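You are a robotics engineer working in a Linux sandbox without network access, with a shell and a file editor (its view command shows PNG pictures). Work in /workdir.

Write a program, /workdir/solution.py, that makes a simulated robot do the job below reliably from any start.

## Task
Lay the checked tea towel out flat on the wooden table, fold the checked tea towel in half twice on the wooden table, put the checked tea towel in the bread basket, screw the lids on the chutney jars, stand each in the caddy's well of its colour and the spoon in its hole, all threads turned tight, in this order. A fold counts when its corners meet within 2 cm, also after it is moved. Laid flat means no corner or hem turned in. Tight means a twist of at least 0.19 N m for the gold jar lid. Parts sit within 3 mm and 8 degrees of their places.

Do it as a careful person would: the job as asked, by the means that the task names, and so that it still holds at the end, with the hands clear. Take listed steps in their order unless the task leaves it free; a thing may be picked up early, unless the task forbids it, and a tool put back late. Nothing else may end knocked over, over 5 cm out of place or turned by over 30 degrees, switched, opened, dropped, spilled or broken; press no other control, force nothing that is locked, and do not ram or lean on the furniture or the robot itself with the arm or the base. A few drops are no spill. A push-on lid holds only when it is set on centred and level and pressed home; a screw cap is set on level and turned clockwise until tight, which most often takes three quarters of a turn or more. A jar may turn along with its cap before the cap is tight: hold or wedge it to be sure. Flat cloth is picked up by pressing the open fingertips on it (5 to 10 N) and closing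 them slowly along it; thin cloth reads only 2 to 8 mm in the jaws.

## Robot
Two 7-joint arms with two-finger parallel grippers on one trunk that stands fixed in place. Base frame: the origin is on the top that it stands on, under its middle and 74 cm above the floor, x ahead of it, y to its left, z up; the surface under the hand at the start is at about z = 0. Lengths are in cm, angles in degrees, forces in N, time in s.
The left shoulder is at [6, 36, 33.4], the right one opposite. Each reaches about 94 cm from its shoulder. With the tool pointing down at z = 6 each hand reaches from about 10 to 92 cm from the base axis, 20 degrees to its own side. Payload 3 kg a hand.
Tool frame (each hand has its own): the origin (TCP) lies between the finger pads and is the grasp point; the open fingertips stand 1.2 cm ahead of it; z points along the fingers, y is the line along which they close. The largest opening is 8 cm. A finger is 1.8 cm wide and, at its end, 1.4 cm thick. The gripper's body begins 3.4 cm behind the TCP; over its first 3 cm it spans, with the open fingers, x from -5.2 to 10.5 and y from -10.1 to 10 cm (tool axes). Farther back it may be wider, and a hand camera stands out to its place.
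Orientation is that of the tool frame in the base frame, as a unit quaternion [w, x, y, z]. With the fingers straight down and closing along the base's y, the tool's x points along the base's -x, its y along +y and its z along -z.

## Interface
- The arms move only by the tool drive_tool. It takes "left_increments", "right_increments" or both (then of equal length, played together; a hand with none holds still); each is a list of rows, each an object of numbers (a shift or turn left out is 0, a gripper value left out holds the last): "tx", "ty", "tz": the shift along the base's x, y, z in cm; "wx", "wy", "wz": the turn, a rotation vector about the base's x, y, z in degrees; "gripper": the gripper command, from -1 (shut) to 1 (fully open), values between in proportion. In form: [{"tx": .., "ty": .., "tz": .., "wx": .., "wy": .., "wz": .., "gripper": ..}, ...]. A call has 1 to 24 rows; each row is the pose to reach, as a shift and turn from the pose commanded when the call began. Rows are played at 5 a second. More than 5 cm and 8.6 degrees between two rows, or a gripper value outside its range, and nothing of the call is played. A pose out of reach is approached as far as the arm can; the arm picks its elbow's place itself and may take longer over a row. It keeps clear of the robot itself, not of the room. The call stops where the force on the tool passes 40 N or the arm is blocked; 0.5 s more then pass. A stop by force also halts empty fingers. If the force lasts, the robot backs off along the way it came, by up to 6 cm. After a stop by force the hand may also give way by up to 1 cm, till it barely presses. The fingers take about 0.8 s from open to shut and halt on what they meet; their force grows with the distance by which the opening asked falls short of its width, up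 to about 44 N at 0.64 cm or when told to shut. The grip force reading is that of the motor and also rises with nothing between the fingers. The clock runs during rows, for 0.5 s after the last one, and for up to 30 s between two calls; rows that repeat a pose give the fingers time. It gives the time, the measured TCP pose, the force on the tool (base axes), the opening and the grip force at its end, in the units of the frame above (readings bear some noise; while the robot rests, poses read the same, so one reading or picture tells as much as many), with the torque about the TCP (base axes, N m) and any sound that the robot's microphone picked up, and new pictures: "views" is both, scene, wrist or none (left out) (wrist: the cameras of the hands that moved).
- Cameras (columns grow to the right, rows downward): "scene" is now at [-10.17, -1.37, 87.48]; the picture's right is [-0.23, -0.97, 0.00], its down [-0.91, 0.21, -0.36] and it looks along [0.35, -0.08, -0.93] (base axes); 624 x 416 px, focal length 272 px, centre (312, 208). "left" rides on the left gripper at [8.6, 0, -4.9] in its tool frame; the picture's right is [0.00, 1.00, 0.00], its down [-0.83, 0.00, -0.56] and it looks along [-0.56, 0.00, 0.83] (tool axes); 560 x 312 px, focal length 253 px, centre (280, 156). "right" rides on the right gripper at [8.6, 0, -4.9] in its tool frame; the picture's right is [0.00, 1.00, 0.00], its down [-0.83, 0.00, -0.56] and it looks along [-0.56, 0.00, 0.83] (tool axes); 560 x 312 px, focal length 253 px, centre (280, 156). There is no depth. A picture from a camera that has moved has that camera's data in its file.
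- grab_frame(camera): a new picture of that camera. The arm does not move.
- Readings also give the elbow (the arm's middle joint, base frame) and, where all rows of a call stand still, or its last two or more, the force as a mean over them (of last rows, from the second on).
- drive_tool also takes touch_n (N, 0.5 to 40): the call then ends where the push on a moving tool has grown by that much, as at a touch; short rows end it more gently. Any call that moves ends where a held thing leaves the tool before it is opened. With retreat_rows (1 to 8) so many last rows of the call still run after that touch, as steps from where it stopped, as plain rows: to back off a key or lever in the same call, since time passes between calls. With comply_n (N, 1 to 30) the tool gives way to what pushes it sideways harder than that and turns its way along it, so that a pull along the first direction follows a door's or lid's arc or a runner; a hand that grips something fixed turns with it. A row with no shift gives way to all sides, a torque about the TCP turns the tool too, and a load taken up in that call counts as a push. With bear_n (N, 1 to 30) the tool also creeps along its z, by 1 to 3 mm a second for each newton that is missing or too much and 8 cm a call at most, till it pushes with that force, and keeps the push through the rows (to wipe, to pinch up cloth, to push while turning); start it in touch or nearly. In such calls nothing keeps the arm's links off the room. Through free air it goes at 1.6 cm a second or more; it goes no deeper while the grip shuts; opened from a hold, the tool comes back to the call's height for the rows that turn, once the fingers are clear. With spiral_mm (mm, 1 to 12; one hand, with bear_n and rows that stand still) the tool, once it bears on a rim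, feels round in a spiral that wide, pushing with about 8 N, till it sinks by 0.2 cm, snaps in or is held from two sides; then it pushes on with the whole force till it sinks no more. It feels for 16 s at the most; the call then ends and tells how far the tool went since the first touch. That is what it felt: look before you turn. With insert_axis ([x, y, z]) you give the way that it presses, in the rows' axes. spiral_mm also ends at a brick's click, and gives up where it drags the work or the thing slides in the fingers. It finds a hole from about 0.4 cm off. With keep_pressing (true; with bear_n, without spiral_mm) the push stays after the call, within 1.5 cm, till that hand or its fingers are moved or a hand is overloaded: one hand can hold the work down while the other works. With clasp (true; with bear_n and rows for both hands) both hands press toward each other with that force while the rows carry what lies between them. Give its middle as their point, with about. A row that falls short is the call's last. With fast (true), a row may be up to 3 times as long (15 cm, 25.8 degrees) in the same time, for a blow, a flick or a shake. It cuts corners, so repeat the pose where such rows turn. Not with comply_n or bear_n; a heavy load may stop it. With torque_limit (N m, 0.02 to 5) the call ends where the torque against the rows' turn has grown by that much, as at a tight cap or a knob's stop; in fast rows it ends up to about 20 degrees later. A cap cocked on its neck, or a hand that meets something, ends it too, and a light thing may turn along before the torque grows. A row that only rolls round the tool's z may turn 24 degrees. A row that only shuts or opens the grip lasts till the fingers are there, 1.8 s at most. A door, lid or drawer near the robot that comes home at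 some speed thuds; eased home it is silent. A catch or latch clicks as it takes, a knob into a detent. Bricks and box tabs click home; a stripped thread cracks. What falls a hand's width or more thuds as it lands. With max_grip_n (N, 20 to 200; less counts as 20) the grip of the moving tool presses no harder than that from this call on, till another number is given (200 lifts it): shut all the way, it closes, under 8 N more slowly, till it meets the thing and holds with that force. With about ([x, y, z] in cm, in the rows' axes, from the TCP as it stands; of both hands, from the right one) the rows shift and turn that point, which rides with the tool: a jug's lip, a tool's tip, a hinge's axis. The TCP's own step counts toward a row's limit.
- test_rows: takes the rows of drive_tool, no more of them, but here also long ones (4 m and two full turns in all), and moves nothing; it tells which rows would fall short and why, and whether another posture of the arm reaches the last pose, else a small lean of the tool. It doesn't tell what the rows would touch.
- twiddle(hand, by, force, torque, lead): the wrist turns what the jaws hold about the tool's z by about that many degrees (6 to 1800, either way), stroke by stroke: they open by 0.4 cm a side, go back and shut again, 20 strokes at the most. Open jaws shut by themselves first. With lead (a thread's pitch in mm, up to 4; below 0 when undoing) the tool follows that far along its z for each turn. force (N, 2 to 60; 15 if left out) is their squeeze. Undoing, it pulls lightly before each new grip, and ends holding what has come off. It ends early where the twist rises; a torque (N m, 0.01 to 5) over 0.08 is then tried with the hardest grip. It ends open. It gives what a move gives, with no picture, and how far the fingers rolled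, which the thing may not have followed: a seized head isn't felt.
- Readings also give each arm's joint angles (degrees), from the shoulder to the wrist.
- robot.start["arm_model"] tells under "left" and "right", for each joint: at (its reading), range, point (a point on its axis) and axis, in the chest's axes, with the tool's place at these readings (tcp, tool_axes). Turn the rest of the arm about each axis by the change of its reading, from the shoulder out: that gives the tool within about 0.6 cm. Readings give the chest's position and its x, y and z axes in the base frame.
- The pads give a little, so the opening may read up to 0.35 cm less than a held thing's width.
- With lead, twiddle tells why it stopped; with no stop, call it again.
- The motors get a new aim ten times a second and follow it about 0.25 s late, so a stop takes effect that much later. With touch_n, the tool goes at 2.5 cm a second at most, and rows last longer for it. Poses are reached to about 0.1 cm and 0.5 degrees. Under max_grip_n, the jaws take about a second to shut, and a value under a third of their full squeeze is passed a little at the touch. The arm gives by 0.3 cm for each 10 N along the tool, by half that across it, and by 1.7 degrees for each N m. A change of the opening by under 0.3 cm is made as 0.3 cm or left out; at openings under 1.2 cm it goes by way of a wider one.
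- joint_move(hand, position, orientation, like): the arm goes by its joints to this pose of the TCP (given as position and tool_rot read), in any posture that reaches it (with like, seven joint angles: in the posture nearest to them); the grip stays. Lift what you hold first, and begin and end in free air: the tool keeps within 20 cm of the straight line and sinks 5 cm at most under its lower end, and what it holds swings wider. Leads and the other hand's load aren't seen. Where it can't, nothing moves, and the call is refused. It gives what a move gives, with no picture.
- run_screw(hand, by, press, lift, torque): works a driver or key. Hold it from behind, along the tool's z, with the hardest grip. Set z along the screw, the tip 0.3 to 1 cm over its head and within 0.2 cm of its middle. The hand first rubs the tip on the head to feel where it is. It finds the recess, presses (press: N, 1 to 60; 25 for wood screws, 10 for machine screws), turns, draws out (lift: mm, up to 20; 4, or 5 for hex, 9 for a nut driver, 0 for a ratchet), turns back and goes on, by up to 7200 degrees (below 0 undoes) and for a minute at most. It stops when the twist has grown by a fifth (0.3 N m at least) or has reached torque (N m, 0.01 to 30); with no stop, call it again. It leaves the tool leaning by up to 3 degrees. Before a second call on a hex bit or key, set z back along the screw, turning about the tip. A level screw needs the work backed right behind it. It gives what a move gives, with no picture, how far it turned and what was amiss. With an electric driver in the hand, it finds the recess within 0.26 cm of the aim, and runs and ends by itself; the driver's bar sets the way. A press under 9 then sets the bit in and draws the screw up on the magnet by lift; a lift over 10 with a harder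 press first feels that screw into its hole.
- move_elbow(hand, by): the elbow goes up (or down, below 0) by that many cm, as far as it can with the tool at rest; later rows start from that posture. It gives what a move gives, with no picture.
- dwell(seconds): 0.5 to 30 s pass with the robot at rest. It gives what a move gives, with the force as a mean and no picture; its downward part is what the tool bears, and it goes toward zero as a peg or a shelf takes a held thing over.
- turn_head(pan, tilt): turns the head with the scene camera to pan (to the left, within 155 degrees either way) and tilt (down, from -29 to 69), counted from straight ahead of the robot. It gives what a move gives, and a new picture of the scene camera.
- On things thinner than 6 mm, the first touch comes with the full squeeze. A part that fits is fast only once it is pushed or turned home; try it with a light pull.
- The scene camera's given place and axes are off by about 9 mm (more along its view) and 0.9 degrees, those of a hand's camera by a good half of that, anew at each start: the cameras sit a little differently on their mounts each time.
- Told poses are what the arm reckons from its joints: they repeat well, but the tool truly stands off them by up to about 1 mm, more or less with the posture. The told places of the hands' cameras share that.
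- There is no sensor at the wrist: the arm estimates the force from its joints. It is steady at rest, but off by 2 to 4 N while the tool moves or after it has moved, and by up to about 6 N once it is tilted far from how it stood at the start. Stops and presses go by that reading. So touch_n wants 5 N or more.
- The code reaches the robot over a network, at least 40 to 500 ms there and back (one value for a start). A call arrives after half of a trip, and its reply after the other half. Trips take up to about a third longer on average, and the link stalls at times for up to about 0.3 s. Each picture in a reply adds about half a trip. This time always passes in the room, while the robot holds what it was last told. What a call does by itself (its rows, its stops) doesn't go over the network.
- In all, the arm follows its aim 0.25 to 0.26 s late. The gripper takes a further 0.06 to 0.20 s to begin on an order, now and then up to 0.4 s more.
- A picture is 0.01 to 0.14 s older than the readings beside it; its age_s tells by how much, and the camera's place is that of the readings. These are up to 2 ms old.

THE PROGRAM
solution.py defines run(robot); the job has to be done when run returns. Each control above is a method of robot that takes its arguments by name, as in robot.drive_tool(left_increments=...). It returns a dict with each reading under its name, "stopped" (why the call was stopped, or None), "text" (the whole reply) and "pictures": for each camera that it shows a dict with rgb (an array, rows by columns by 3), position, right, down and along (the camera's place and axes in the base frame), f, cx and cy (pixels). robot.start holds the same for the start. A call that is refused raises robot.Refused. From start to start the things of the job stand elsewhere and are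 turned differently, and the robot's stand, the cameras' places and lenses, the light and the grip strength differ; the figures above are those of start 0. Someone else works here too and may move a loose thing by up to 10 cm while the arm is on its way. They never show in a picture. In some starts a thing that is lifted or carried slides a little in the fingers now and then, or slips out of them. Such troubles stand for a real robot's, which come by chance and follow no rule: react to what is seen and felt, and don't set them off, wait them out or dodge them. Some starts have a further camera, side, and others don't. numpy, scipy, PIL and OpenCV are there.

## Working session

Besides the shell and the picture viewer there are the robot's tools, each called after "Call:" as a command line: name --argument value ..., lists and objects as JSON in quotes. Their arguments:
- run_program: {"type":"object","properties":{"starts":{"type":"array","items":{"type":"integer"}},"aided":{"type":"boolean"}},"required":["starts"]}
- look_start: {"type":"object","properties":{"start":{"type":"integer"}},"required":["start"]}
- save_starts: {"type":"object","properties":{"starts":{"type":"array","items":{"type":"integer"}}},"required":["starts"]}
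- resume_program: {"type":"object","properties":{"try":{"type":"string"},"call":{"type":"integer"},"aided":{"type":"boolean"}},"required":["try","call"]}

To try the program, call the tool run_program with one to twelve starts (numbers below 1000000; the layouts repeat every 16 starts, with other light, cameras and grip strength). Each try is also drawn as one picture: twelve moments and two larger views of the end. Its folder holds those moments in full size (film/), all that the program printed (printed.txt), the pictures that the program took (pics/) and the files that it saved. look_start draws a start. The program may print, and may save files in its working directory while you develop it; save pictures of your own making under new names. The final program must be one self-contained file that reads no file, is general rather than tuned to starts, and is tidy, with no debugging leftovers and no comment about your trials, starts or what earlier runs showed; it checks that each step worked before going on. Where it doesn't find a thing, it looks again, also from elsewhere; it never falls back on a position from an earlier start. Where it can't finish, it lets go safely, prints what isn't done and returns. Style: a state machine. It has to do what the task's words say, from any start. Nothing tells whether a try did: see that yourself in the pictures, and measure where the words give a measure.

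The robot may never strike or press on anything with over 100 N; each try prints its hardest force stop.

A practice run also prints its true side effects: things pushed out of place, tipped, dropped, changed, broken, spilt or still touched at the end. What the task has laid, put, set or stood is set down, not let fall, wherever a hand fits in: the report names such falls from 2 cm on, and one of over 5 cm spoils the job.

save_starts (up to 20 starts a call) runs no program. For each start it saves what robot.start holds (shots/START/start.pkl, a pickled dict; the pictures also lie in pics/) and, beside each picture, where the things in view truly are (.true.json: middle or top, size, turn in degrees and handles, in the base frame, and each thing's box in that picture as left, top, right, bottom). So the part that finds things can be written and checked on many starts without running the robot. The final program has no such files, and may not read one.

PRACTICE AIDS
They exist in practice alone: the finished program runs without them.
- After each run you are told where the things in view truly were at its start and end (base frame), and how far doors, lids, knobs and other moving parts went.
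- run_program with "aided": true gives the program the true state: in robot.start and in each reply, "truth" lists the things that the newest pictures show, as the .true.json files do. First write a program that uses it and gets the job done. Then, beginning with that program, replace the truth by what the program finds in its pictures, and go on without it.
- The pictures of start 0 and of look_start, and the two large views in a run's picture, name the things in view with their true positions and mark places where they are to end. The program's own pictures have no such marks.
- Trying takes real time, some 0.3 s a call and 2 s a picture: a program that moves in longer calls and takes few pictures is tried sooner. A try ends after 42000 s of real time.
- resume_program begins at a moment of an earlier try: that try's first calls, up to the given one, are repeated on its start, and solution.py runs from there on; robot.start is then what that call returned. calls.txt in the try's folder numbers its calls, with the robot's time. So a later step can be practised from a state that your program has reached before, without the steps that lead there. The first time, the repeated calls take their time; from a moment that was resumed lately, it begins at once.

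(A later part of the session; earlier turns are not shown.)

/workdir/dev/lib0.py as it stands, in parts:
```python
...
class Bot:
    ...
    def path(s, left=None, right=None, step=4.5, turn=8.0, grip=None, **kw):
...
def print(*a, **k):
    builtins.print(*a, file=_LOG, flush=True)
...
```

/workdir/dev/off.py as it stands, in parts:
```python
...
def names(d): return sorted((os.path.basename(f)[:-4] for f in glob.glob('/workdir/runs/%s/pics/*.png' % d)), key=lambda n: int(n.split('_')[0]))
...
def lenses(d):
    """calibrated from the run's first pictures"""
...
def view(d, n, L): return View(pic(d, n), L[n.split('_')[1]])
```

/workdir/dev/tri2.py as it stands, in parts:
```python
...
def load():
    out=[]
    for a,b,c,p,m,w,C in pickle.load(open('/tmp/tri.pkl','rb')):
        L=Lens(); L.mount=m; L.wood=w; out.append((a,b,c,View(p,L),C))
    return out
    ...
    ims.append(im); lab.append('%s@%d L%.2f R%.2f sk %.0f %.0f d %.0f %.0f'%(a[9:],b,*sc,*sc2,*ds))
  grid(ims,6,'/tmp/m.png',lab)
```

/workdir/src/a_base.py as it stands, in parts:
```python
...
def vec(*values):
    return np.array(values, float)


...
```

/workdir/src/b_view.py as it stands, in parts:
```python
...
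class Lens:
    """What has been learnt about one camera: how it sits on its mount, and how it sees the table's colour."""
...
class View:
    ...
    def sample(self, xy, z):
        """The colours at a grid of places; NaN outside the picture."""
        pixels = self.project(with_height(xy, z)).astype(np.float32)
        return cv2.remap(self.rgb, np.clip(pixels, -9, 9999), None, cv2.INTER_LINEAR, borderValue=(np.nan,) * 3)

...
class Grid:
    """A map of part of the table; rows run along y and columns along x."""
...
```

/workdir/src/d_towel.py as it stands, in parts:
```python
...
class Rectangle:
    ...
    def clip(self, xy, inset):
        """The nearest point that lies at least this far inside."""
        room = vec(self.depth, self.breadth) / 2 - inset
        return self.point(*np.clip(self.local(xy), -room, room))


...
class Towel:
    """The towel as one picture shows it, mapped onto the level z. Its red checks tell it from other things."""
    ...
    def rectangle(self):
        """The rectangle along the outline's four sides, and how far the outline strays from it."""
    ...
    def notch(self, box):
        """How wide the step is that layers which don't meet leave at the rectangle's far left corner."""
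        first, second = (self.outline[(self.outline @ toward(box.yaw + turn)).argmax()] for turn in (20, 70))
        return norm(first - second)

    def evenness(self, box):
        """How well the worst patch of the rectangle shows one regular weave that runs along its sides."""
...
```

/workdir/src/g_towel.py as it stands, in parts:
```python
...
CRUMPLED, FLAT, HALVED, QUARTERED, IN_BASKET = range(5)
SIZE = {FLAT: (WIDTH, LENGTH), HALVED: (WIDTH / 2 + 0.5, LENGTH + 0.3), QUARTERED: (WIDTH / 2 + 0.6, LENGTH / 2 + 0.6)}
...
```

Call:
run_program --starts '[77,78,79,80,81,82,83,84,85,86,87,88]'

```text
start 77: the program ran to its end; ended at 1413 s after 792 calls; force stops 0; side effects: none; picture: runs/202_start77/film.png
truly, at the start (base frame, cm): checked tea towel middle [22.6, -24.2, 1.8], its own corners [[19.6, -16.6, 0.1], [14.1, -22.2, 2.0], [28.9, -35.4, 0.3], [36.9, -20.6, 0.1]], 31% lying open; wooden table top [36.9, -26.2, 0.0], turned -90.0 degrees; bread basket top [20.9, -58.8, 0.5], turned -92.0 degrees; wooden caddy middle [21.2, 2.3, 1.2], turned -99.0 degrees; cilantro chutney jar middle [30.9, 23.8, 3.0], turned -78.0 degrees; tomato chutney jar middle [23.3, 22.2, 3.0], turned -78.0 degrees; chutney spoon middle [20.2, 18.2, 6.3], turned -78.0 degrees; gold jar lid middle [15.7, 20.6, 1.1], turned -78.0 degrees; gold jar lid middle [8.0, 18.9, 1.1], turned -78.0 degrees; leaflet middle [62.4, -24.8, 13.3], turned -96.0 degrees; bread basket middle [20.9, -58.8, 2.0], turned -92.0 degrees
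truly, at the end (base frame, cm): checked tea towel middle [21.6, -59.4, 0.9], its own corners [[30.1, -51.4, 1.9], [30.2, -51.2, 0.9], [29.9, -50.9, 0.8], [30.2, -51.1, 0.6]], 26% lying open; wooden table top [36.9, -26.2, 0.0], turned -90.0 degrees; bread basket top [20.9, -58.8, 0.5], turned -92.0 degrees; wooden caddy middle [21.4, 2.2, 1.2], turned -99.0 degrees; cilantro chutney jar middle [17.7, 2.7, 3.2], turned 58.0 degrees; tomato chutney jar middle [25.0, 1.6, 3.2], turned 60.0 degrees; chutney spoon middle [20.9, -0.6, 6.5], turned -93.0 degrees; gold jar lid middle [17.7, 2.7, 5.5], turned 0.0 degrees; gold jar lid middle [25.0, 1.6, 5.5], turned 42.0 degrees; bread basket middle [20.9, -58.8, 2.0], turned -92.0 degrees; leaflet middle [62.4, -24.8, 13.3], turned -96.0 degrees
stroke_corner: there is no room for the hand at the towel
The job is done.

start 78: the program ran to its end; ended at 1124 s after 658 calls; force stops 0; side effects: none; picture: runs/202_start78/film.png
truly, at the start (base frame, cm): checked tea towel middle [22.6, -24.2, 1.8], its own corners [[19.6, -16.6, 0.1], [14.1, -22.2, 2.0], [29.0, -35.4, 0.3], [36.9, -20.6, 0.1]], 31% lying open; wooden table top [36.9, -26.2, 0.0], turned -90.0 degrees; wooden caddy middle [21.1, 2.8, 1.2], turned -120.0 degrees; cilantro chutney jar middle [31.3, 21.0, 3.0], turned -84.0 degrees; tomato chutney jar middle [23.6, 20.3, 3.0], turned -84.0 degrees; chutney spoon middle [20.0, 16.7, 6.3], turned -84.0 degrees; gold jar lid middle [15.8, 19.5, 1.1], turned -84.0 degrees; gold jar lid middle [8.0, 18.7, 1.1], turned -84.0 degrees; leaflet middle [65.0, -21.6, 13.3], turned -87.0 degrees; bread basket middle [19.6, -56.9, 2.0], turned -84.0 degrees
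truly, at the end (base frame, cm): checked tea towel middle [20.3, -57.7, 0.9], its own corners [[27.9, -48.4, 0.8], [28.0, -48.4, 0.6], [27.9, -48.4, 1.6], [28.3, -48.6, 0.8]], 26% lying open; wooden table top [36.9, -26.2, 0.0], turned -90.0 degrees; wooden caddy middle [21.1, 2.8, 1.2], turned -120.0 degrees; cilantro chutney jar middle [18.0, 4.5, 3.2], turned -30.0 degrees; tomato chutney jar middle [24.4, 0.9, 3.2], turned 54.0 degrees; chutney spoon middle [19.6, 0.3, 6.5], turned 165.0 degrees; gold jar lid middle [18.0, 4.5, 5.5], turned -91.0 degrees; gold jar lid middle [24.4, 0.9, 5.5], turned 36.0 degrees; bread basket middle [19.6, -56.9, 2.0], turned -84.0 degrees
take_spoon: stopped in row 24 (left hand): the held thing left the tool
stand_jar: stopped in row 3 (right hand): the held thing left the tool
The job is done.

start 79: the program ran to its end; ended at 899 s after 516 calls; force stops 0; side effects: none; picture: runs/202_start79/film.png
truly, at the start (base frame, cm): checked tea towel middle [22.6, -24.2, 1.8], its own corners [[19.6, -16.6, 0.1], [14.1, -22.2, 2.0], [29.0, -35.4, 0.3], [36.9, -20.6, 0.1]], 31% lying open; wooden table top [36.9, -26.2, 0.0], turned -90.0 degrees; bread basket top [20.7, -57.3, 0.5], turned -81.0 degrees; wooden caddy middle [20.0, 4.3, 1.2], turned -101.0 degrees; cilantro chutney jar middle [31.1, 17.5, 3.0], turned -90.0 degrees; tomato chutney jar middle [23.3, 17.5, 3.0], turned -90.0 degrees; chutney spoon middle [19.4, 14.3, 6.3], turned -90.0 degrees; gold jar lid middle [15.5, 17.5, 1.1], turned -90.0 degrees; gold jar lid middle [7.7, 17.5, 1.1], turned -90.0 degrees; leaflet middle [63.1, -20.4, 13.3], turned -88.0 degrees; bread basket middle [20.7, -57.3, 2.0], turned -81.0 degrees
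truly, at the end (base frame, cm): checked tea towel middle [21.6, -58.1, 0.8], its own corners [[28.8, -48.4, 0.8], [28.9, -48.3, 0.7], [28.6, -48.5, 1.7], [29.0, -48.7, 0.9]], 26% lying open; wooden table top [36.9, -26.2, 0.0], turned -90.0 degrees; bread basket top [20.7, -57.3, 0.5], turned -81.0 degrees; wooden caddy middle [20.0, 4.2, 1.2], turned -102.0 degrees; cilantro chutney jar middle [16.5, 4.9, 3.2], turned 53.0 degrees; tomato chutney jar middle [23.6, 3.5, 3.2], turned 48.0 degrees; chutney spoon middle [19.5, 1.3, 6.5], turned -96.0 degrees; gold jar lid middle [16.5, 4.9, 5.5], turned -2.0 degrees; gold jar lid middle [23.6, 3.5, 5.5], turned 30.0 degrees; bread basket middle [20.7, -57.3, 2.0], turned -81.0 degrees
The job is done.

start 80: the program ran to its end; ended at 2422 s after 1233 calls; force stops 1, the hardest at 53 N; side effects: none; picture: runs/202_start80/film.png
truly, at the start (base frame, cm): checked tea towel middle [22.6, -24.2, 1.8], its own corners [[19.6, -16.6, 0.1], [14.1, -22.2, 2.0], [29.0, -35.4, 0.3], [36.9, -20.6, 0.1]], 31% lying open; wooden table top [36.9, -26.2, 0.0], turned -90.0 degrees; bread basket top [20.7, -56.4, 0.5], turned -77.0 degrees; wooden caddy middle [22.1, 2.3, 1.2], turned -101.0 degrees; cilantro chutney jar middle [30.8, 18.6, 3.0], turned -85.0 degrees; tomato chutney jar middle [23.0, 18.0, 3.0], turned -85.0 degrees; chutney spoon middle [19.4, 14.4, 6.3], turned -85.0 degrees; gold jar lid middle [15.2, 17.3, 1.1], turned -85.0 degrees; gold jar lid middle [7.4, 16.6, 1.1], turned -85.0 degrees; leaflet middle [64.6, -24.0, 13.3], turned -90.0 degrees; bread basket middle [20.7, -56.4, 2.0], turned -77.0 degrees
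truly, at the end (base frame, cm): checked tea towel middle [21.6, -57.2, 1.2], its own corners [[28.3, -46.8, 1.5], [27.2, -47.0, 0.9], [29.1, -48.1, 1.5], [28.3, -47.5, 1.4]], 26% lying open; wooden table top [36.9, -26.2, 0.0], turned -90.0 degrees; bread basket top [20.7, -56.4, 0.5], turned -77.0 degrees; wooden caddy middle [22.3, 2.2, 1.2], turned -101.0 degrees; cilantro chutney jar middle [18.7, 2.9, 3.2], turned 50.0 degrees; tomato chutney jar middle [26.0, 1.4, 3.2], turned 55.0 degrees; chutney spoon middle [21.8, -0.7, 6.5], turned -96.0 degrees; gold jar lid middle [18.7, 2.9, 5.5], turned 0.0 degrees; gold jar lid middle [26.0, 1.4, 5.5], turned 45.0 degrees; bread basket middle [20.7, -56.4, 2.0], turned -77.0 degrees; leaflet middle [64.6, -24.0, 13.3], turned -90.0 degrees
hang_from_corner: the left hand fell short of [50.2, 12.2, 3.9, 61.7, 0.0, 0.0]
check_basket: the towel's folds did not hold in the basket
The job is done.

start 81: the program ran to its end; ended at 1611 s after 920 calls; force stops 3, the hardest at 58 N; side effects: none; picture: runs/202_start81/film.png
truly, at the start (base frame, cm): checked tea towel middle [22.6, -24.2, 1.8], its own corners [[19.6, -16.6, 0.1], [14.1, -22.2, 2.0], [29.0, -35.4, 0.3], [36.9, -20.6, 0.1]], 31% lying open; wooden table top [36.9, -26.2, 0.0], turned -90.0 degrees; wooden caddy middle [23.9, 1.7, 1.2], turned -74.0 degrees; cilantro chutney jar middle [30.9, 18.0, 3.0], turned -93.0 degrees; tomato chutney jar middle [23.2, 18.5, 3.0], turned -93.0 degrees; chutney spoon middle [19.1, 15.5, 6.3], turned -93.0 degrees; gold jar lid middle [15.4, 18.9, 1.1], turned -93.0 degrees; gold jar lid middle [7.6, 19.4, 1.1], turned -93.0 degrees; leaflet middle [63.5, -19.4, 13.3], turned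 -84.0 degrees; bread basket middle [16.4, -58.5, 2.0], turned -92.0 degrees
truly, at the end (base frame, cm): wooden table top [36.9, -26.2, 0.0], turned -90.0 degrees; wooden caddy middle [23.9, 1.7, 1.2], turned -74.0 degrees; cilantro chutney jar middle [20.5, 0.7, 3.2], turned 71.0 degrees; tomato chutney jar middle [27.5, 2.8, 3.2], turned 166.0 degrees; chutney spoon middle [24.8, -1.0, 6.5], turned -72.0 degrees; gold jar lid middle [20.5, 0.7, 5.5], turned 21.0 degrees; gold jar lid middle [27.5, 2.8, 5.5], turned 106.0 degrees; bread basket middle [16.4, -58.5, 2.0], turned -92.0 degrees
check_basket: the towel's folds did not hold in the basket
fetch: the right hand cannot reach [24.1, -53.9, 13.0, 50.3, 0.0, 0.0]
fetch: the right hand cannot reach [24.1, -53.9, 13.0, 51.3, 0.0, 0.0]
fetch: the right hand fell short of [40.0, -27.1, 16.9, 13.8, 0.0, 0.0]
The job is done.

start 82: the program ran to its end; ended at 1564 s after 859 calls; force stops 1, the hardest at 70 N; side effects: none; picture: runs/202_start82/film.png
truly, at the start (base frame, cm): checked tea towel middle [22.6, -24.2, 1.8], its own corners [[19.6, -16.6, 0.1], [14.1, -22.2, 2.0], [29.0, -35.4, 0.3], [36.9, -20.6, 0.1]], 31% lying open; wooden table top [36.9, -26.2, 0.0], turned -90.0 degrees; bread basket top [21.6, -57.0, 0.5], turned -86.0 degrees; wooden caddy middle [20.5, 4.9, 1.2], turned -80.0 degrees; cilantro chutney jar middle [31.1, 20.7, 3.0], turned -82.0 degrees; tomato chutney jar middle [23.4, 19.6, 3.0], turned -82.0 degrees; chutney spoon middle [19.9, 15.9, 6.3], turned -82.0 degrees; gold jar lid middle [15.6, 18.5, 1.1], turned -82.0 degrees; gold jar lid middle [7.9, 17.4, 1.1], turned -82.0 degrees; leaflet middle [62.4, -21.5, 13.3], turned -91.0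 degrees; bread basket middle [21.6, -57.0, 2.0], turned -86.0 degrees
truly, at the end (base frame, cm): checked tea towel middle [23.1, -57.7, 0.9], its own corners [[32.0, -49.8, 1.6], [31.3, -49.7, 2.1], [32.4, -49.7, 1.0], [32.2, -49.5, 1.0]], 26% lying open; wooden table top [36.9, -26.2, 0.0], turned -90.0 degrees; bread basket top [21.6, -57.0, 0.5], turned -86.0 degrees; wooden caddy middle [20.5, 4.8, 1.2], turned -80.0 degrees; cilantro chutney jar middle [16.8, 4.2, 3.2], turned 168.0 degrees; tomato chutney jar middle [24.2, 5.4, 3.2], turned 54.0 degrees; chutney spoon middle [21.1, 1.8, 6.5], turned -77.0 degrees; gold jar lid middle [16.8, 4.2, 5.5], turned 109.0 degrees; gold jar lid middle [24.2, 5.4, 5.5], turned 37.0 degrees; bread basket middle [21.6, -57.0, 2.0], turned -86.0 degrees; leaflet middle [62.4, -21.5, 13.3], turned -91.0 degrees
check_basket: the towel's folds did not hold in the basket
The job is done.

start 83: the program ran to its end; ended at 1703 s after 861 calls; force stops 1, the hardest at 66 N; side effects: none; picture: runs/202_start83/film.png
truly, at the start (base frame, cm): checked tea towel middle [22.6, -24.2, 1.8], its own corners [[19.6, -16.6, 0.1], [14.1, -22.2, 2.0], [29.0, -35.4, 0.3], [36.9, -20.6, 0.1]], 31% lying open; wooden table top [36.9, -26.2, 0.0], turned -90.0 degrees; bread basket top [21.6, -57.3, 0.5], turned -91.0 degrees; wooden caddy middle [20.5, 2.7, 1.2], turned -87.0 degrees; cilantro chutney jar middle [31.0, 18.0, 3.0], turned -86.0 degrees; tomato chutney jar middle [23.2, 17.5, 3.0], turned -86.0 degrees; chutney spoon middle [19.5, 14.1, 6.3], turned -86.0 degrees; gold jar lid middle [15.4, 17.0, 1.1], turned -86.0 degrees; gold jar lid middle [7.7, 16.5, 1.1], turned -86.0 degrees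; leaflet middle [65.6, -25.3, 13.3], turned -88.0 degrees; bread basket middle [21.6, -57.3, 2.0], turned -91.0 degrees
truly, at the end (base frame, cm): checked tea towel middle [22.8, -58.4, 1.0], its own corners [[32.1, -50.6, 0.6], [31.1, -50.0, 1.3], [32.5, -50.7, 1.6], [30.7, -49.8, 1.4]], 26% lying open; wooden table top [36.9, -26.2, 0.0], turned -90.0 degrees; bread basket top [21.6, -57.3, 0.5], turned -91.0 degrees; wooden caddy middle [20.6, 2.7, 1.2], turned -87.0 degrees; cilantro chutney jar middle [16.9, 2.6, 3.2], turned 49.0 degrees; tomato chutney jar middle [24.3, 2.9, 3.2], turned 50.0 degrees; chutney spoon middle [20.7, -0.2, 6.5], turned -81.0 degrees; gold jar lid middle [16.9, 2.6, 5.5], turned 131.0 degrees; gold jar lid middle [24.3, 2.9, 5.5], turned 33.0 degrees; bread basket middle [21.6, -57.3, 2.0], turned -91.0 degrees; leaflet middle [65.6, -25.3, 13.3], turned -88.0 degrees
The job is done.

start 84: the program ran to its end; ended at 2738 s after 1252 calls; force stops 0; side effects: none; picture: runs/202_start84/film.png
truly, at the start (base frame, cm): checked tea towel middle [22.6, -24.2, 1.8], its own corners [[19.6, -16.6, 0.1], [14.1, -22.2, 2.0], [29.0, -35.4, 0.3], [36.9, -20.6, 0.1]], 31% lying open; wooden table top [36.9, -26.2, 0.0], turned -90.0 degrees; bread basket top [20.5, -56.4, 0.5], turned -84.0 degrees; wooden caddy middle [23.6, 2.9, 1.2], turned -89.0 degrees; cilantro chutney jar middle [30.8, 17.1, 3.0], turned -97.0 degrees; tomato chutney jar middle [23.0, 18.1, 3.0], turned -97.0 degrees; chutney spoon middle [18.8, 15.4, 6.3], turned -97.0 degrees; gold jar lid middle [15.3, 19.1, 1.1], turned -97.0 degrees; gold jar lid middle [7.6, 20.1, 1.1], turned -97.0 degrees; leaflet middle [64.7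, -18.5, 13.3], turned -90.0 degrees; bread basket middle [20.5, -56.4, 2.0], turned -84.0 degrees
truly, at the end (base frame, cm): checked tea towel middle [21.9, -57.0, 1.0], its own corners [[30.7, -48.9, 1.7], [29.8, -48.7, 2.2], [30.7, -48.9, 0.9], [30.5, -48.4, 0.9]], 26% lying open; wooden table top [36.9, -26.2, 0.0], turned -90.0 degrees; bread basket top [20.5, -56.4, 0.5], turned -84.0 degrees; wooden caddy middle [23.5, 2.9, 1.2], turned -89.0 degrees; cilantro chutney jar middle [19.8, 2.9, 3.2], turned 39.0 degrees; tomato chutney jar middle [27.2, 2.9, 3.2], turned 39.0 degrees; chutney spoon middle [23.6, 0.0, 6.5], turned -81.0 degrees; gold jar lid middle [19.8, 2.9, 5.5], turned -1.0 degrees; gold jar lid middle [27.2, 2.9, 5.5], turned 21.0 degrees; bread basket middle [20.5, -56.4, 2.0], turned -84.0 degrees
check_basket: the towel's folds did not hold in the basket
fetch: the towel is no longer where it was
stretch_diagonal: there is no room for the hand at the towel
hang_from_corner: stopped in row 2 (left hand): the held thing left the tool
The job is done.

start 85: the program ran to its end; ended at 837 s after 508 calls; force stops 0; side effects: none; picture: runs/202_start85/film.png
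truly, at the start (base frame, cm): checked tea towel middle [22.6, -24.2, 1.8], its own corners [[19.6, -16.6, 0.1], [14.1, -22.2, 2.0], [29.0, -35.4, 0.3], [36.9, -20.6, 0.1]], 31% lying open; wooden table top [36.9, -26.2, 0.0], turned -90.0 degrees; wooden caddy middle [19.7, 2.0, 1.2], turned -118.0 degrees; cilantro chutney jar middle [31.1, 17.5, 3.0], turned -90.0 degrees; tomato chutney jar middle [23.3, 17.5, 3.0], turned -90.0 degrees; chutney spoon middle [19.4, 14.3, 6.3], turned -90.0 degrees; gold jar lid middle [15.5, 17.5, 1.1], turned -90.0 degrees; gold jar lid middle [7.7, 17.5, 1.1], turned -90.0 degrees; leaflet middle [63.0, -19.5, 13.3], turned -85.0 degrees; bread basket middle [17.9, -57.8, 2.0], turned -83.0 degrees
truly, at the end (base frame, cm): checked tea towel middle [19.0, -58.8, 0.9], its own corners [[26.4, -49.5, 0.8], [26.6, -49.5, 0.6], [25.9, -49.0, 1.7], [26.6, -49.6, 0.8]], 27% lying open; wooden table top [36.9, -26.2, 0.0], turned -90.0 degrees; wooden caddy middle [19.8, 1.9, 1.2], turned -118.0 degrees; cilantro chutney jar middle [16.5, 3.7, 3.2], turned 153.0 degrees; tomato chutney jar middle [23.1, 0.2, 3.2], turned 121.0 degrees; chutney spoon middle [18.4, -0.7, 6.5], turned -111.0 degrees; gold jar lid middle [16.5, 3.7, 5.5], turned 103.0 degrees; gold jar lid middle [23.1, 0.2, 5.5], turned 102.0 degrees; bread basket middle [17.9, -57.8, 2.0], turned -83.0 degrees
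The job is done.

start 86: the program ran to its end; ended at 841 s after 485 calls; force stops 0; side effects: none; picture: runs/202_start86/film.png
truly, at the start (base frame, cm): checked tea towel middle [22.6, -24.2, 1.8], its own corners [[19.6, -16.6, 0.1], [14.1, -22.2, 2.0], [29.0, -35.4, 0.3], [36.9, -20.6, 0.1]], 31% lying open; wooden table top [36.9, -26.2, 0.0], turned -90.0 degrees; bread basket top [22.2, -57.5, 0.5], turned -87.0 degrees; wooden caddy middle [20.6, 4.2, 1.2], turned -80.0 degrees; cilantro chutney jar middle [31.3, 18.7, 3.0], turned -92.0 degrees; tomato chutney jar middle [23.5, 18.9, 3.0], turned -92.0 degrees; chutney spoon middle [19.5, 15.8, 6.3], turned -92.0 degrees; gold jar lid middle [15.7, 19.1, 1.1], turned -92.0 degrees; gold jar lid middle [7.9, 19.3, 1.1], turned -92.0 degrees; leaflet middle [63.0, -21.8, 13.3], turned -87.0 degrees; bread basket middle [22.2, -57.5, 2.0], turned -87.0 degrees
truly, at the end (base frame, cm): checked tea towel middle [23.1, -58.4, 0.9], its own corners [[31.3, -49.6, 0.8], [31.3, -49.6, 0.6], [31.0, -49.3, 1.7], [31.4, -49.5, 0.9]], 26% lying open; wooden table top [36.9, -26.2, 0.0], turned -90.0 degrees; bread basket top [22.2, -57.5, 0.5], turned -87.0 degrees; wooden caddy middle [20.7, 4.2, 1.2], turned -80.0 degrees; cilantro chutney jar middle [17.0, 3.6, 3.2], turned 44.0 degrees; tomato chutney jar middle [24.4, 4.8, 3.2], turned 50.0 degrees; chutney spoon middle [21.3, 1.4, 6.5], turned -75.0 degrees; gold jar lid middle [17.0, 3.6, 5.5], turned -5.0 degrees; gold jar lid middle [24.4, 4.8, 5.5], turned 23.0 degrees; bread basket middle [22.2, -57.5, 2.0], turned -87.0 degrees; leaflet middle [63.0, -21.8, 13.3], turned -87.0 degrees
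The job is done.

start 87: the program ran to its end; ended at 936 s after 518 calls; force stops 0; side effects: none; picture: runs/202_start87/film.png
truly, at the start (base frame, cm): checked tea towel middle [22.6, -24.2, 1.8], its own corners [[19.6, -16.6, 0.1], [14.1, -22.2, 2.0], [29.0, -35.4, 0.3], [36.9, -20.6, 0.1]], 31% lying open; wooden table top [36.9, -26.2, 0.0], turned -90.0 degrees; bread basket top [18.5, -58.3, 0.5], turned -86.0 degrees; wooden caddy middle [18.1, 4.0, 1.2], turned -104.0 degrees; cilantro chutney jar middle [30.9, 20.2, 3.0], turned -84.0 degrees; tomato chutney jar middle [23.2, 19.4, 3.0], turned -84.0 degrees; chutney spoon middle [19.6, 15.8, 6.3], turned -84.0 degrees; gold jar lid middle [15.4, 18.5, 1.1], turned -84.0 degrees; gold jar lid middle [7.7, 17.6, 1.1], turned -84.0 degrees; leaflet middle [64.2, -19.4, 13.3], turned -94.0 degrees; bread basket middle [18.5, -58.3, 2.0], turned -86.0 degrees
truly, at the end (base frame, cm): checked tea towel middle [19.5, -59.4, 0.9], its own corners [[27.2, -50.4, 0.8], [27.4, -50.2, 0.6], [27.5, -50.3, 1.8], [27.5, -50.7, 0.8]], 26% lying open; wooden table top [36.9, -26.2, 0.0], turned -90.0 degrees; bread basket top [18.5, -58.3, 0.5], turned -86.0 degrees; wooden caddy middle [18.1, 4.1, 1.2], turned -103.0 degrees; cilantro chutney jar middle [14.5, 5.0, 3.2], turned 163.0 degrees; tomato chutney jar middle [21.8, 3.2, 3.2], turned 55.0 degrees; chutney spoon middle [17.5, 1.2, 6.5], turned -99.0 degrees; gold jar lid middle [14.5, 5.0, 5.5], turned 106.0 degrees; gold jar lid middle [21.8, 3.2, 5.5], turned 36.0 degrees; bread basket middle [18.5, -58.3, 2.0], turned -86.0 degrees
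hang_from_corner: the left hand cannot reach [33.9, -22.5, 13.0, -146.9, 0.0, 0.0]
The job is done.

start 88: the program ran to its end; ended at 983 s after 518 calls; force stops 0; side effects: none; picture: runs/202_start88/film.png
truly, at the start (base frame, cm): checked tea towel middle [22.6, -24.2, 1.8], its own corners [[19.6, -16.6, 0.1], [14.1, -22.2, 2.0], [29.0, -35.4, 0.3], [36.9, -20.6, 0.1]], 31% lying open; wooden table top [36.9, -26.2, 0.0], turned -90.0 degrees; wooden caddy middle [23.3, 1.8, 1.2], turned -78.0 degrees; cilantro chutney jar middle [31.3, 21.7, 3.0], turned -84.0 degrees; tomato chutney jar middle [23.5, 20.9, 3.0], turned -84.0 degrees; chutney spoon middle [19.9, 17.3, 6.3], turned -84.0 degrees; gold jar lid middle [15.7, 20.1, 1.1], turned -84.0 degrees; gold jar lid middle [8.0, 19.3, 1.1], turned -84.0 degrees; leaflet middle [65.6, -23.4, 13.3], turned -94.0 degrees; bread basket middle [20.0, -59.3, 2.0], turned -90.0 degrees
truly, at the end (base frame, cm): checked tea towel middle [21.1, -60.3, 0.9], its own corners [[29.5, -51.7, 0.8], [29.6, -51.5, 0.6], [29.4, -51.8, 1.7], [29.6, -51.9, 0.9]], 26% lying open; wooden table top [36.9, -26.2, 0.0], turned -90.0 degrees; wooden caddy middle [23.5, 1.8, 1.2], turned -78.0 degrees; cilantro chutney jar middle [19.9, 0.9, 3.2], turned 52.0 degrees; tomato chutney jar middle [27.1, 2.5, 3.2], turned 52.0 degrees; chutney spoon middle [24.1, -1.1, 6.5], turned -75.0 degrees; gold jar lid middle [19.9, 0.9, 5.5], turned 3.0 degrees; gold jar lid middle [27.1, 2.5, 5.5], turned 35.0 degrees; bread basket middle [20.0, -59.3, 2.0], turned -90.0 degrees; leaflet middle [65.6, -23.4, 13.3], turned -94.0 degrees
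The job is done.
```

```bash
cd /workdir; cat dev/off.py; cat dev/pl.py; ls runs/202_start80; ls runs/202_start80/pics | grep png | tr '\n' ' '; head -5 runs/202_start80/calls.txt
```

```text
import glob, json, os, sys, cv2, numpy as np
exec(''.join(open(f).read() for f in sorted(glob.glob('/workdir/src/[a-h]_*.py'))))
sys.path.insert(0, '/workdir/dev')
from data import grid as montage
np.set_printoptions(precision=2, suppress=True, linewidth=200)
def names(d): return sorted((os.path.basename(f)[:-4] for f in glob.glob('/workdir/runs/%s/pics/*.png' % d)), key=lambda n: int(n.split('_')[0]))
def pic(d, n):
    f = '/workdir/runs/%s/pics/%s' % (d, n); j = json.load(open(f + '.json')); j['rgb'] = cv2.imread(f + '.png')[..., ::-1].copy(); return j
def lenses(d):
    """calibrated from the run's first pictures"""
    L = {h: Lens() for h in HANDS}; L['scene'] = Lens()
    for h in HANDS:
        S = []
        for n in [n for n in names(d) if n.endswith(h) and 0 < int(n.split('_')[0]) < 60][:7]:
            v = View(pic(d, n), L[h]); w = find_empty_wells(v, BENCH, 25)
            if w is not None: S.append((v, np.array(w)))
        calibrate(L[h], S)
    return L
def view(d, n, L): return View(pic(d, n), L[n.split('_')[1]])
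import glob,json,os,sys
# pl.py rundir from to : list the pictures between two calls
d='runs/'+sys.argv[1]; a,b=int(sys.argv[2]),int(sys.argv[3])
T={int(l.split()[0]):float(l.split()[1]) for l in open(d+'/calls.txt') if l[0].isdigit()}
fs=sorted(glob.glob(d+'/pics/*.json'),key=lambda f:int(os.path.basename(f).split('_')[0]))
for f in fs:
    n=os.path.basename(f)[:-5]; k=int(n.split('_')[0])
    if a<=k<=b: print(n, 't%d'%T.get(k,0), [round(x) for x in json.load(open(f))['position']], end=' | ')
print()
calls.txt
film
film.png
pics
printed.txt
solution.py
000_left.png 000_right.png 000_scene.png 000_side.png 005_right.png 008_right.png 012_right.png 015_right.png 019_right.png 022_right.png 026_right.png 033_left.png 037_left.png 040_left.png 043_left.png 047_left.png 051_left.png 054_left.png 062_right.png 065_right.png 089_left.png 092_left.png 1000_left.png 1008_left.png 1016_left.png 1024_left.png 1038_left.png 1046_left.png 1055_left.png 1063_left.png 1072_right.png 1086_right.png 108_right.png 1093_right.png 1096_right.png 1102_left.png 1106_left.png 1112_left.png 1118_right.png 111_right.png 1123_right.png 1132_right.png 1140_right.png 1171_right.png 1180_right.png 1189_right.png 1197_right.png 1229_right.png 1232_right.png 1235_right.png 1252_right.png 1257_right.png 1260_right.png 1263_right.png 1276_right.png 1285_left.png 1288_left.png 1298_left.png 1301_left.png 130_left.png 134_left.png 158_left.png 163_left.png 176_right.png 179_right.png 196_left.png 199_left.png 224_left.png 229_left.png 230_right.png 251_left.png 259_left.png 266_left.png 274_left.png 275_right.png 296_left.png 299_left.png 311_right.png 321_left.png 324_left.png 331_left.png 343_right.png 347_right.png 362_left.png 371_left.png 374_left.png 378_left.png 391_right.png 394_right.png 410_left.png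 413_left.png 434_left.png 437_left.png 449_left.png 452_left.png 464_right.png 467_right.png 482_left.png 491_left.png 494_left.png 499_left.png 510_right.png 513_right.png 528_left.png 531_left.png 554_left.png 560_left.png 561_right.png 581_left.png 589_left.png 597_left.png 604_left.png 612_left.png 613_right.png 635_left.png 644_left.png 652_left.png 667_left.png 675_left.png 683_left.png 691_left.png 701_right.png 715_right.png 722_right.png 737_right.png 752_right.png 763_right.png 766_right.png 769_right.png 783_left.png 786_left.png 798_right.png 807_left.png 810_left.png 821_right.png 831_left.png 834_left.png 845_right.png 855_left.png 858_left.png 870_right.png 873_right.png 887_left.png 890_left.png 912_left.png 918_left.png 919_right.png 938_left.png 947_left.png 953_left.png 960_left.png 961_right.png 982_left.png 992_left.png 1 4.1 s drive_tool
2 4.3 s test_rows
3 8.5 s drive_tool
4 8.6 s grab_frame
5 9.0 s test_rows
```

```bash
cd /workdir && cat > /tmp/b1.py <<'EOF'
exec(open('dev/off.py').read())
import pickle
cv2.setNumThreads(1)
ims=[]; LL={}
for s in range(77,89):
    d='202_start%d'%s; L=LL[s]=lenses(d)
    for n in names(d):
        if not n.endswith('right'): continue
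        j=json.load(open('runs/%s/pics/%s.json'%(d,n)))
        if j['position'][1]>-45 or abs(j['position'][2]-42)>1.5: continue
        v=view(d,n,L); c=np.array(j['position'][:2])
        T=Towel(v,c,z=1.5)
        if not T.found or T.area<200 or T.centre[1]>-45: continue
        box,st=T.rectangle(); size=np.sort([box.depth,box.breadth])-SIZE[QUARTERED]
        print(s,n,'stray %.1f even %.2f notch %.1f'%(st,T.evenness(box),T.notch(box)),size.round(1))
        g=Grid(T.centre-15,T.centre+15,0.1); im=np.nan_to_num(v.sample(g.xy,1.5)); im=np.clip(im*(255 if im.max()<2 else 1),0,255).astype(np.uint8)
        im=np.ascontiguousarray(im.transpose(1,0,2)[::-1,::-1,::-1]); cv2.putText(im,'%d %s'%(s,n[:-6]),(3,15),0,.5,(255,0,0),2); ims.append(im)
pickle.dump({s:{h:(l.mount,l.wood) for h,l in L.items()} for s,L in LL.items()},open('/tmp/L202.pkl','wb'))
while len(ims)%6: ims.append(0*ims[0])
cv2.imwrite('/tmp/m.png',np.vstack([np.hstack(ims[i:i+6]) for i in range(0,len(ims),6)]))
EOF
python3 /tmp/b1.py
```

```text
77 631_right stray 0.4 even 0.93 notch 0.8 [-0.5 -0.8]
78 328_right stray 0.2 even 0.93 notch 0.2 [-0.3 -0.5]
79 334_right stray 0.2 even 0.93 notch 0.2 [-0.4 -0.7]
80 722_right stray 0.5 even 0.29 notch 0.6 [-0.6 -0.6]
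80 737_right stray 0.5 even 0.29 notch 0.7 [-0.6 -0.6]
80 752_right stray 0.5 even 0.29 notch 0.8 [-0.6 -0.6]
80 763_right stray 0.5 even 0.29 notch 1.1 [-0.6 -0.6]
80 766_right stray 0.5 even 0.30 notch 0.8 [-0.6 -0.7]
80 1093_right stray 0.5 even 0.90 notch 1.6 [-0.3 -0.8]
81 327_right stray 0.4 even 0.45 notch 0.5 [-0.7 -0.9]
81 342_right stray 0.4 even 0.46 notch 0.8 [-0.7 -0.9]
81 357_right stray 0.4 even 0.46 notch 0.8 [-0.7 -0.9]
81 367_right stray 0.4 even 0.46 notch 0.2 [-0.7 -0.9]
81 370_right stray 0.4 even 0.45 notch 0.8 [-0.7 -0.9]
81 393_right stray 0.5 even 0.46 notch 0.5 [-0.8 -0.9]
81 396_right stray 0.4 even 0.46 notch 0.7 [-0.7 -0.9]
81 418_right stray 0.5 even 0.46 notch 0.5 [-0.8 -0.9]
81 421_right stray 0.4 even 0.46 notch 0.2 [-0.7 -0.9]
81 759_right stray 0.5 even 0.87 notch 0.7 [-0.5 -0.8]
82 327_right stray 2.2 even 0.34 notch 1.4 [-0.7 -0.7]
82 342_right stray 2.2 even 0.34 notch 1.2 [-0.7 -0.7]
82 357_right stray 2.2 even 0.34 notch 0.9 [-0.7 -0.7]
82 368_right stray 2.2 even 0.30 notch 0.9 [-0.7 -0.7]
82 371_right stray 2.2 even 0.33 notch 1.2 [-0.7 -0.7]
82 707_right stray 0.3 even 0.91 notch 0.4 [-0.4 -0.6]
83 720_right stray 0.6 even 0.80 notch 2.1 [-0.3 -0.4]
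84 332_right stray 0.4 even 0.34 notch 1.1 [-0.6 -0.6]
84 347_right stray 0.4 even 0.34 notch 1.1 [-0.6 -0.6]
84 363_right stray 0.3 even 0.34 notch 0.8 [-0.6 -0.7]
84 373_right stray 0.3 even 0.34 notch 0.2 [-0.6 -0.7]
84 376_right stray 0.4 even 0.34 notch 0.2 [-0.6 -0.6]
84 390_right stray 0.4 even 0.34 notch 0.4 [-0.6 -0.6]
84 393_right stray 0.4 even 0.34 notch 0.6 [-0.6 -0.7]
84 1088_right stray 0.4 even 0.94 notch 0.8 [-0.4 -0.7]
85 328_right stray 0.3 even 0.91 notch 0.2 [-0.1 -0.6]
86 316_right stray 0.2 even 0.94 notch 0.2 [-0.3 -0.5]
87 357_right stray 0.2 even 0.93 notch 0.2 [-0.4 -0.5]
88 340_right stray 0.3 even 0.93 notch 0.4 [-0.5 -0.7]Traceback (most recent call last):
  File "/tmp/b1.py", line 20, in <module>
    cv2.imwrite('/tmp/m.png',np.vstack([np.hstack(ims[i:i+6]) for i in range(0,len(ims),6)]))
                             ~~~~~~~~~^^^^^^^^^^^^^^^^^^^^^^^^^^^^^^^^^^^^^^^^^^^^^^^^^^^^^^
    return _nx.concatenate(arrs, 0, dtype=dtype, casting=casting)
           ~~~~~~~~~~~~~~~^^^^^^^^^^^^^^^^^^^^^^^^^^^^^^^^^^^^^^^
ValueError: all the input array dimensions except for the concatenation axis must match exactly, but along dimension 1, the array at index 0 has size 1804 and the array at index 1 has size 1801
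```

View /tmp/m.png

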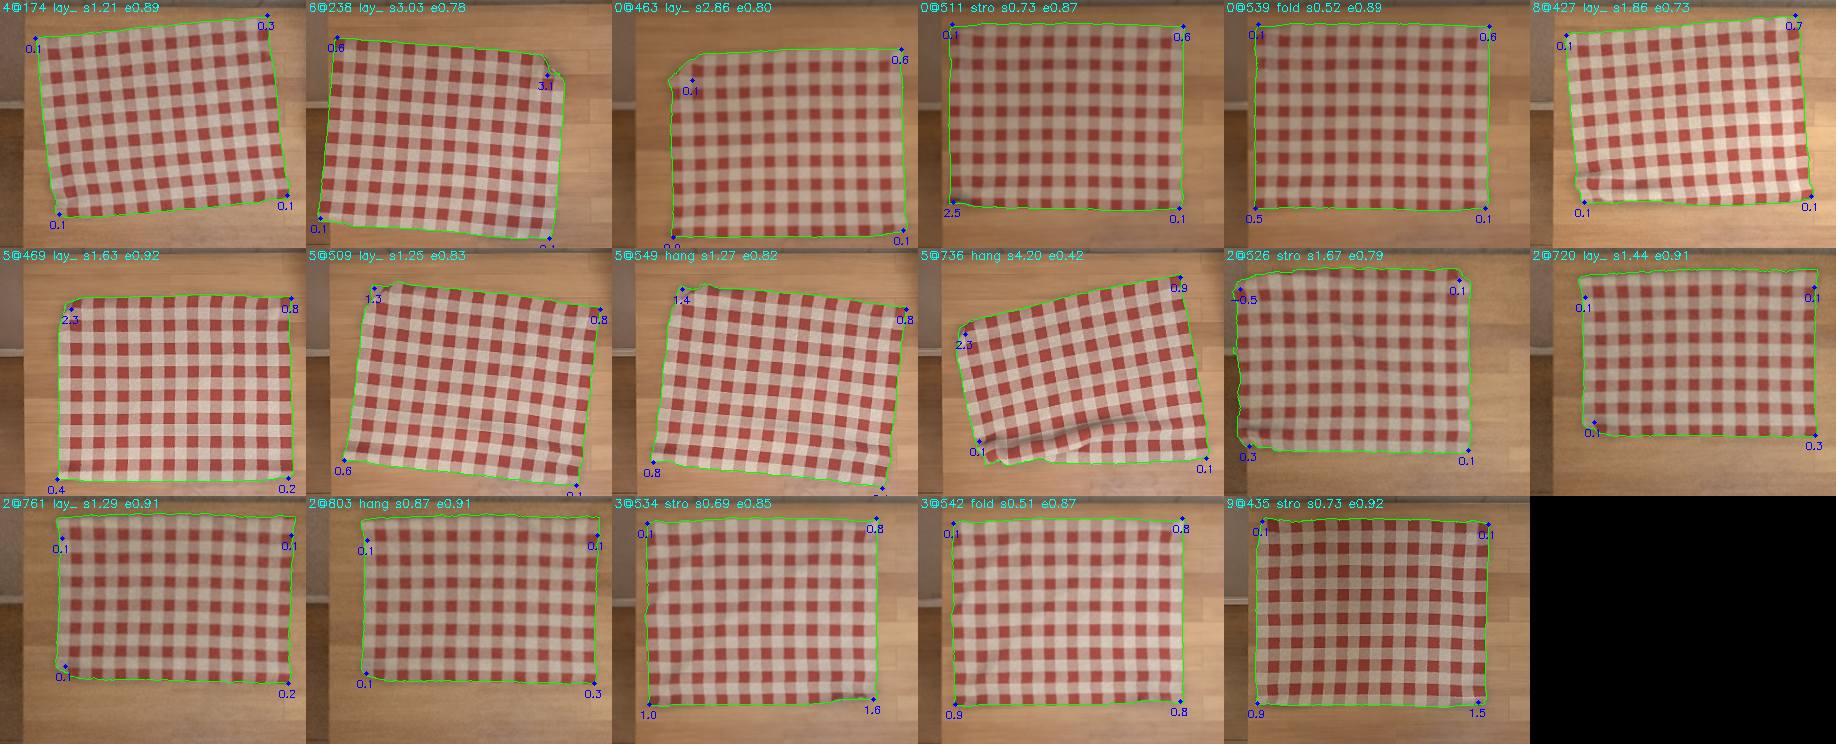

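```bash
cd /workdir && cat >> dev/off.py <<'EOF'
import pickle
def cached(d):
    f = '/tmp/L_%s.pkl' % d
    if not os.path.exists(f): pickle.dump({h: (l.mount, l.wood) for h, l in lenses(d).items()}, open(f, 'wb'))
    L = {}
    for h, (m, w) in pickle.load(open(f, 'rb')).items(): L[h] = Lens(); L[h].mount, L[h].wood = m, w
    return L
def topmap(v, c, r=15, z=1.5, text='', px=300):
    g = Grid(c - r, c + r, 2 * r / px); im = np.nan_to_num(v.sample(g.xy, z)); im = np.clip(im * (255 if im.max() < 2 else 1), 0, 255).astype(np.uint8)
    im = cv2.resize(np.ascontiguousarray(im.transpose(1, 0, 2)[::-1, ::-1, ::-1]), (px, px)); cv2.putText(im, text, (3, 15), 0, .5, (255, 0, 0), 2); return im
def sheet(ims, n=6):
    ims = list(ims)
    while len(ims) % n: ims.append(0 * ims[0])
    cv2.imwrite('/tmp/m.png', np.vstack([np.hstack(ims[i:i + n]) for i in range(0, len(ims), n)]))
EOF
cat > /tmp/b2.py <<'EOF'
exec(open('dev/off.py').read())
for s,v in pickle.load(open('/tmp/L202.pkl','rb')).items(): pickle.dump(v,open('/tmp/L_202_start%d.pkl'%s,'wb'))
ims=[]
for s,ns in ((80,(722,737,1093)),(81,(327,342,759)),(82,(327,342,707)),(84,(332,347,1088)),(83,(720,)),(85,(328,)),(79,(334,))):
    d='202_start%d'%s; L=cached(d)
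    for n in ns:
        v=view(d,'%d_right'%n,L); T=Towel(v,vec(21,-57),z=1.5); ims.append(topmap(v,T.centre,16,text='%d %d'%(s,n),px=320))
sheet(ims)
EOF
python3 /tmp/b2.py
```

```text
(no output)
```

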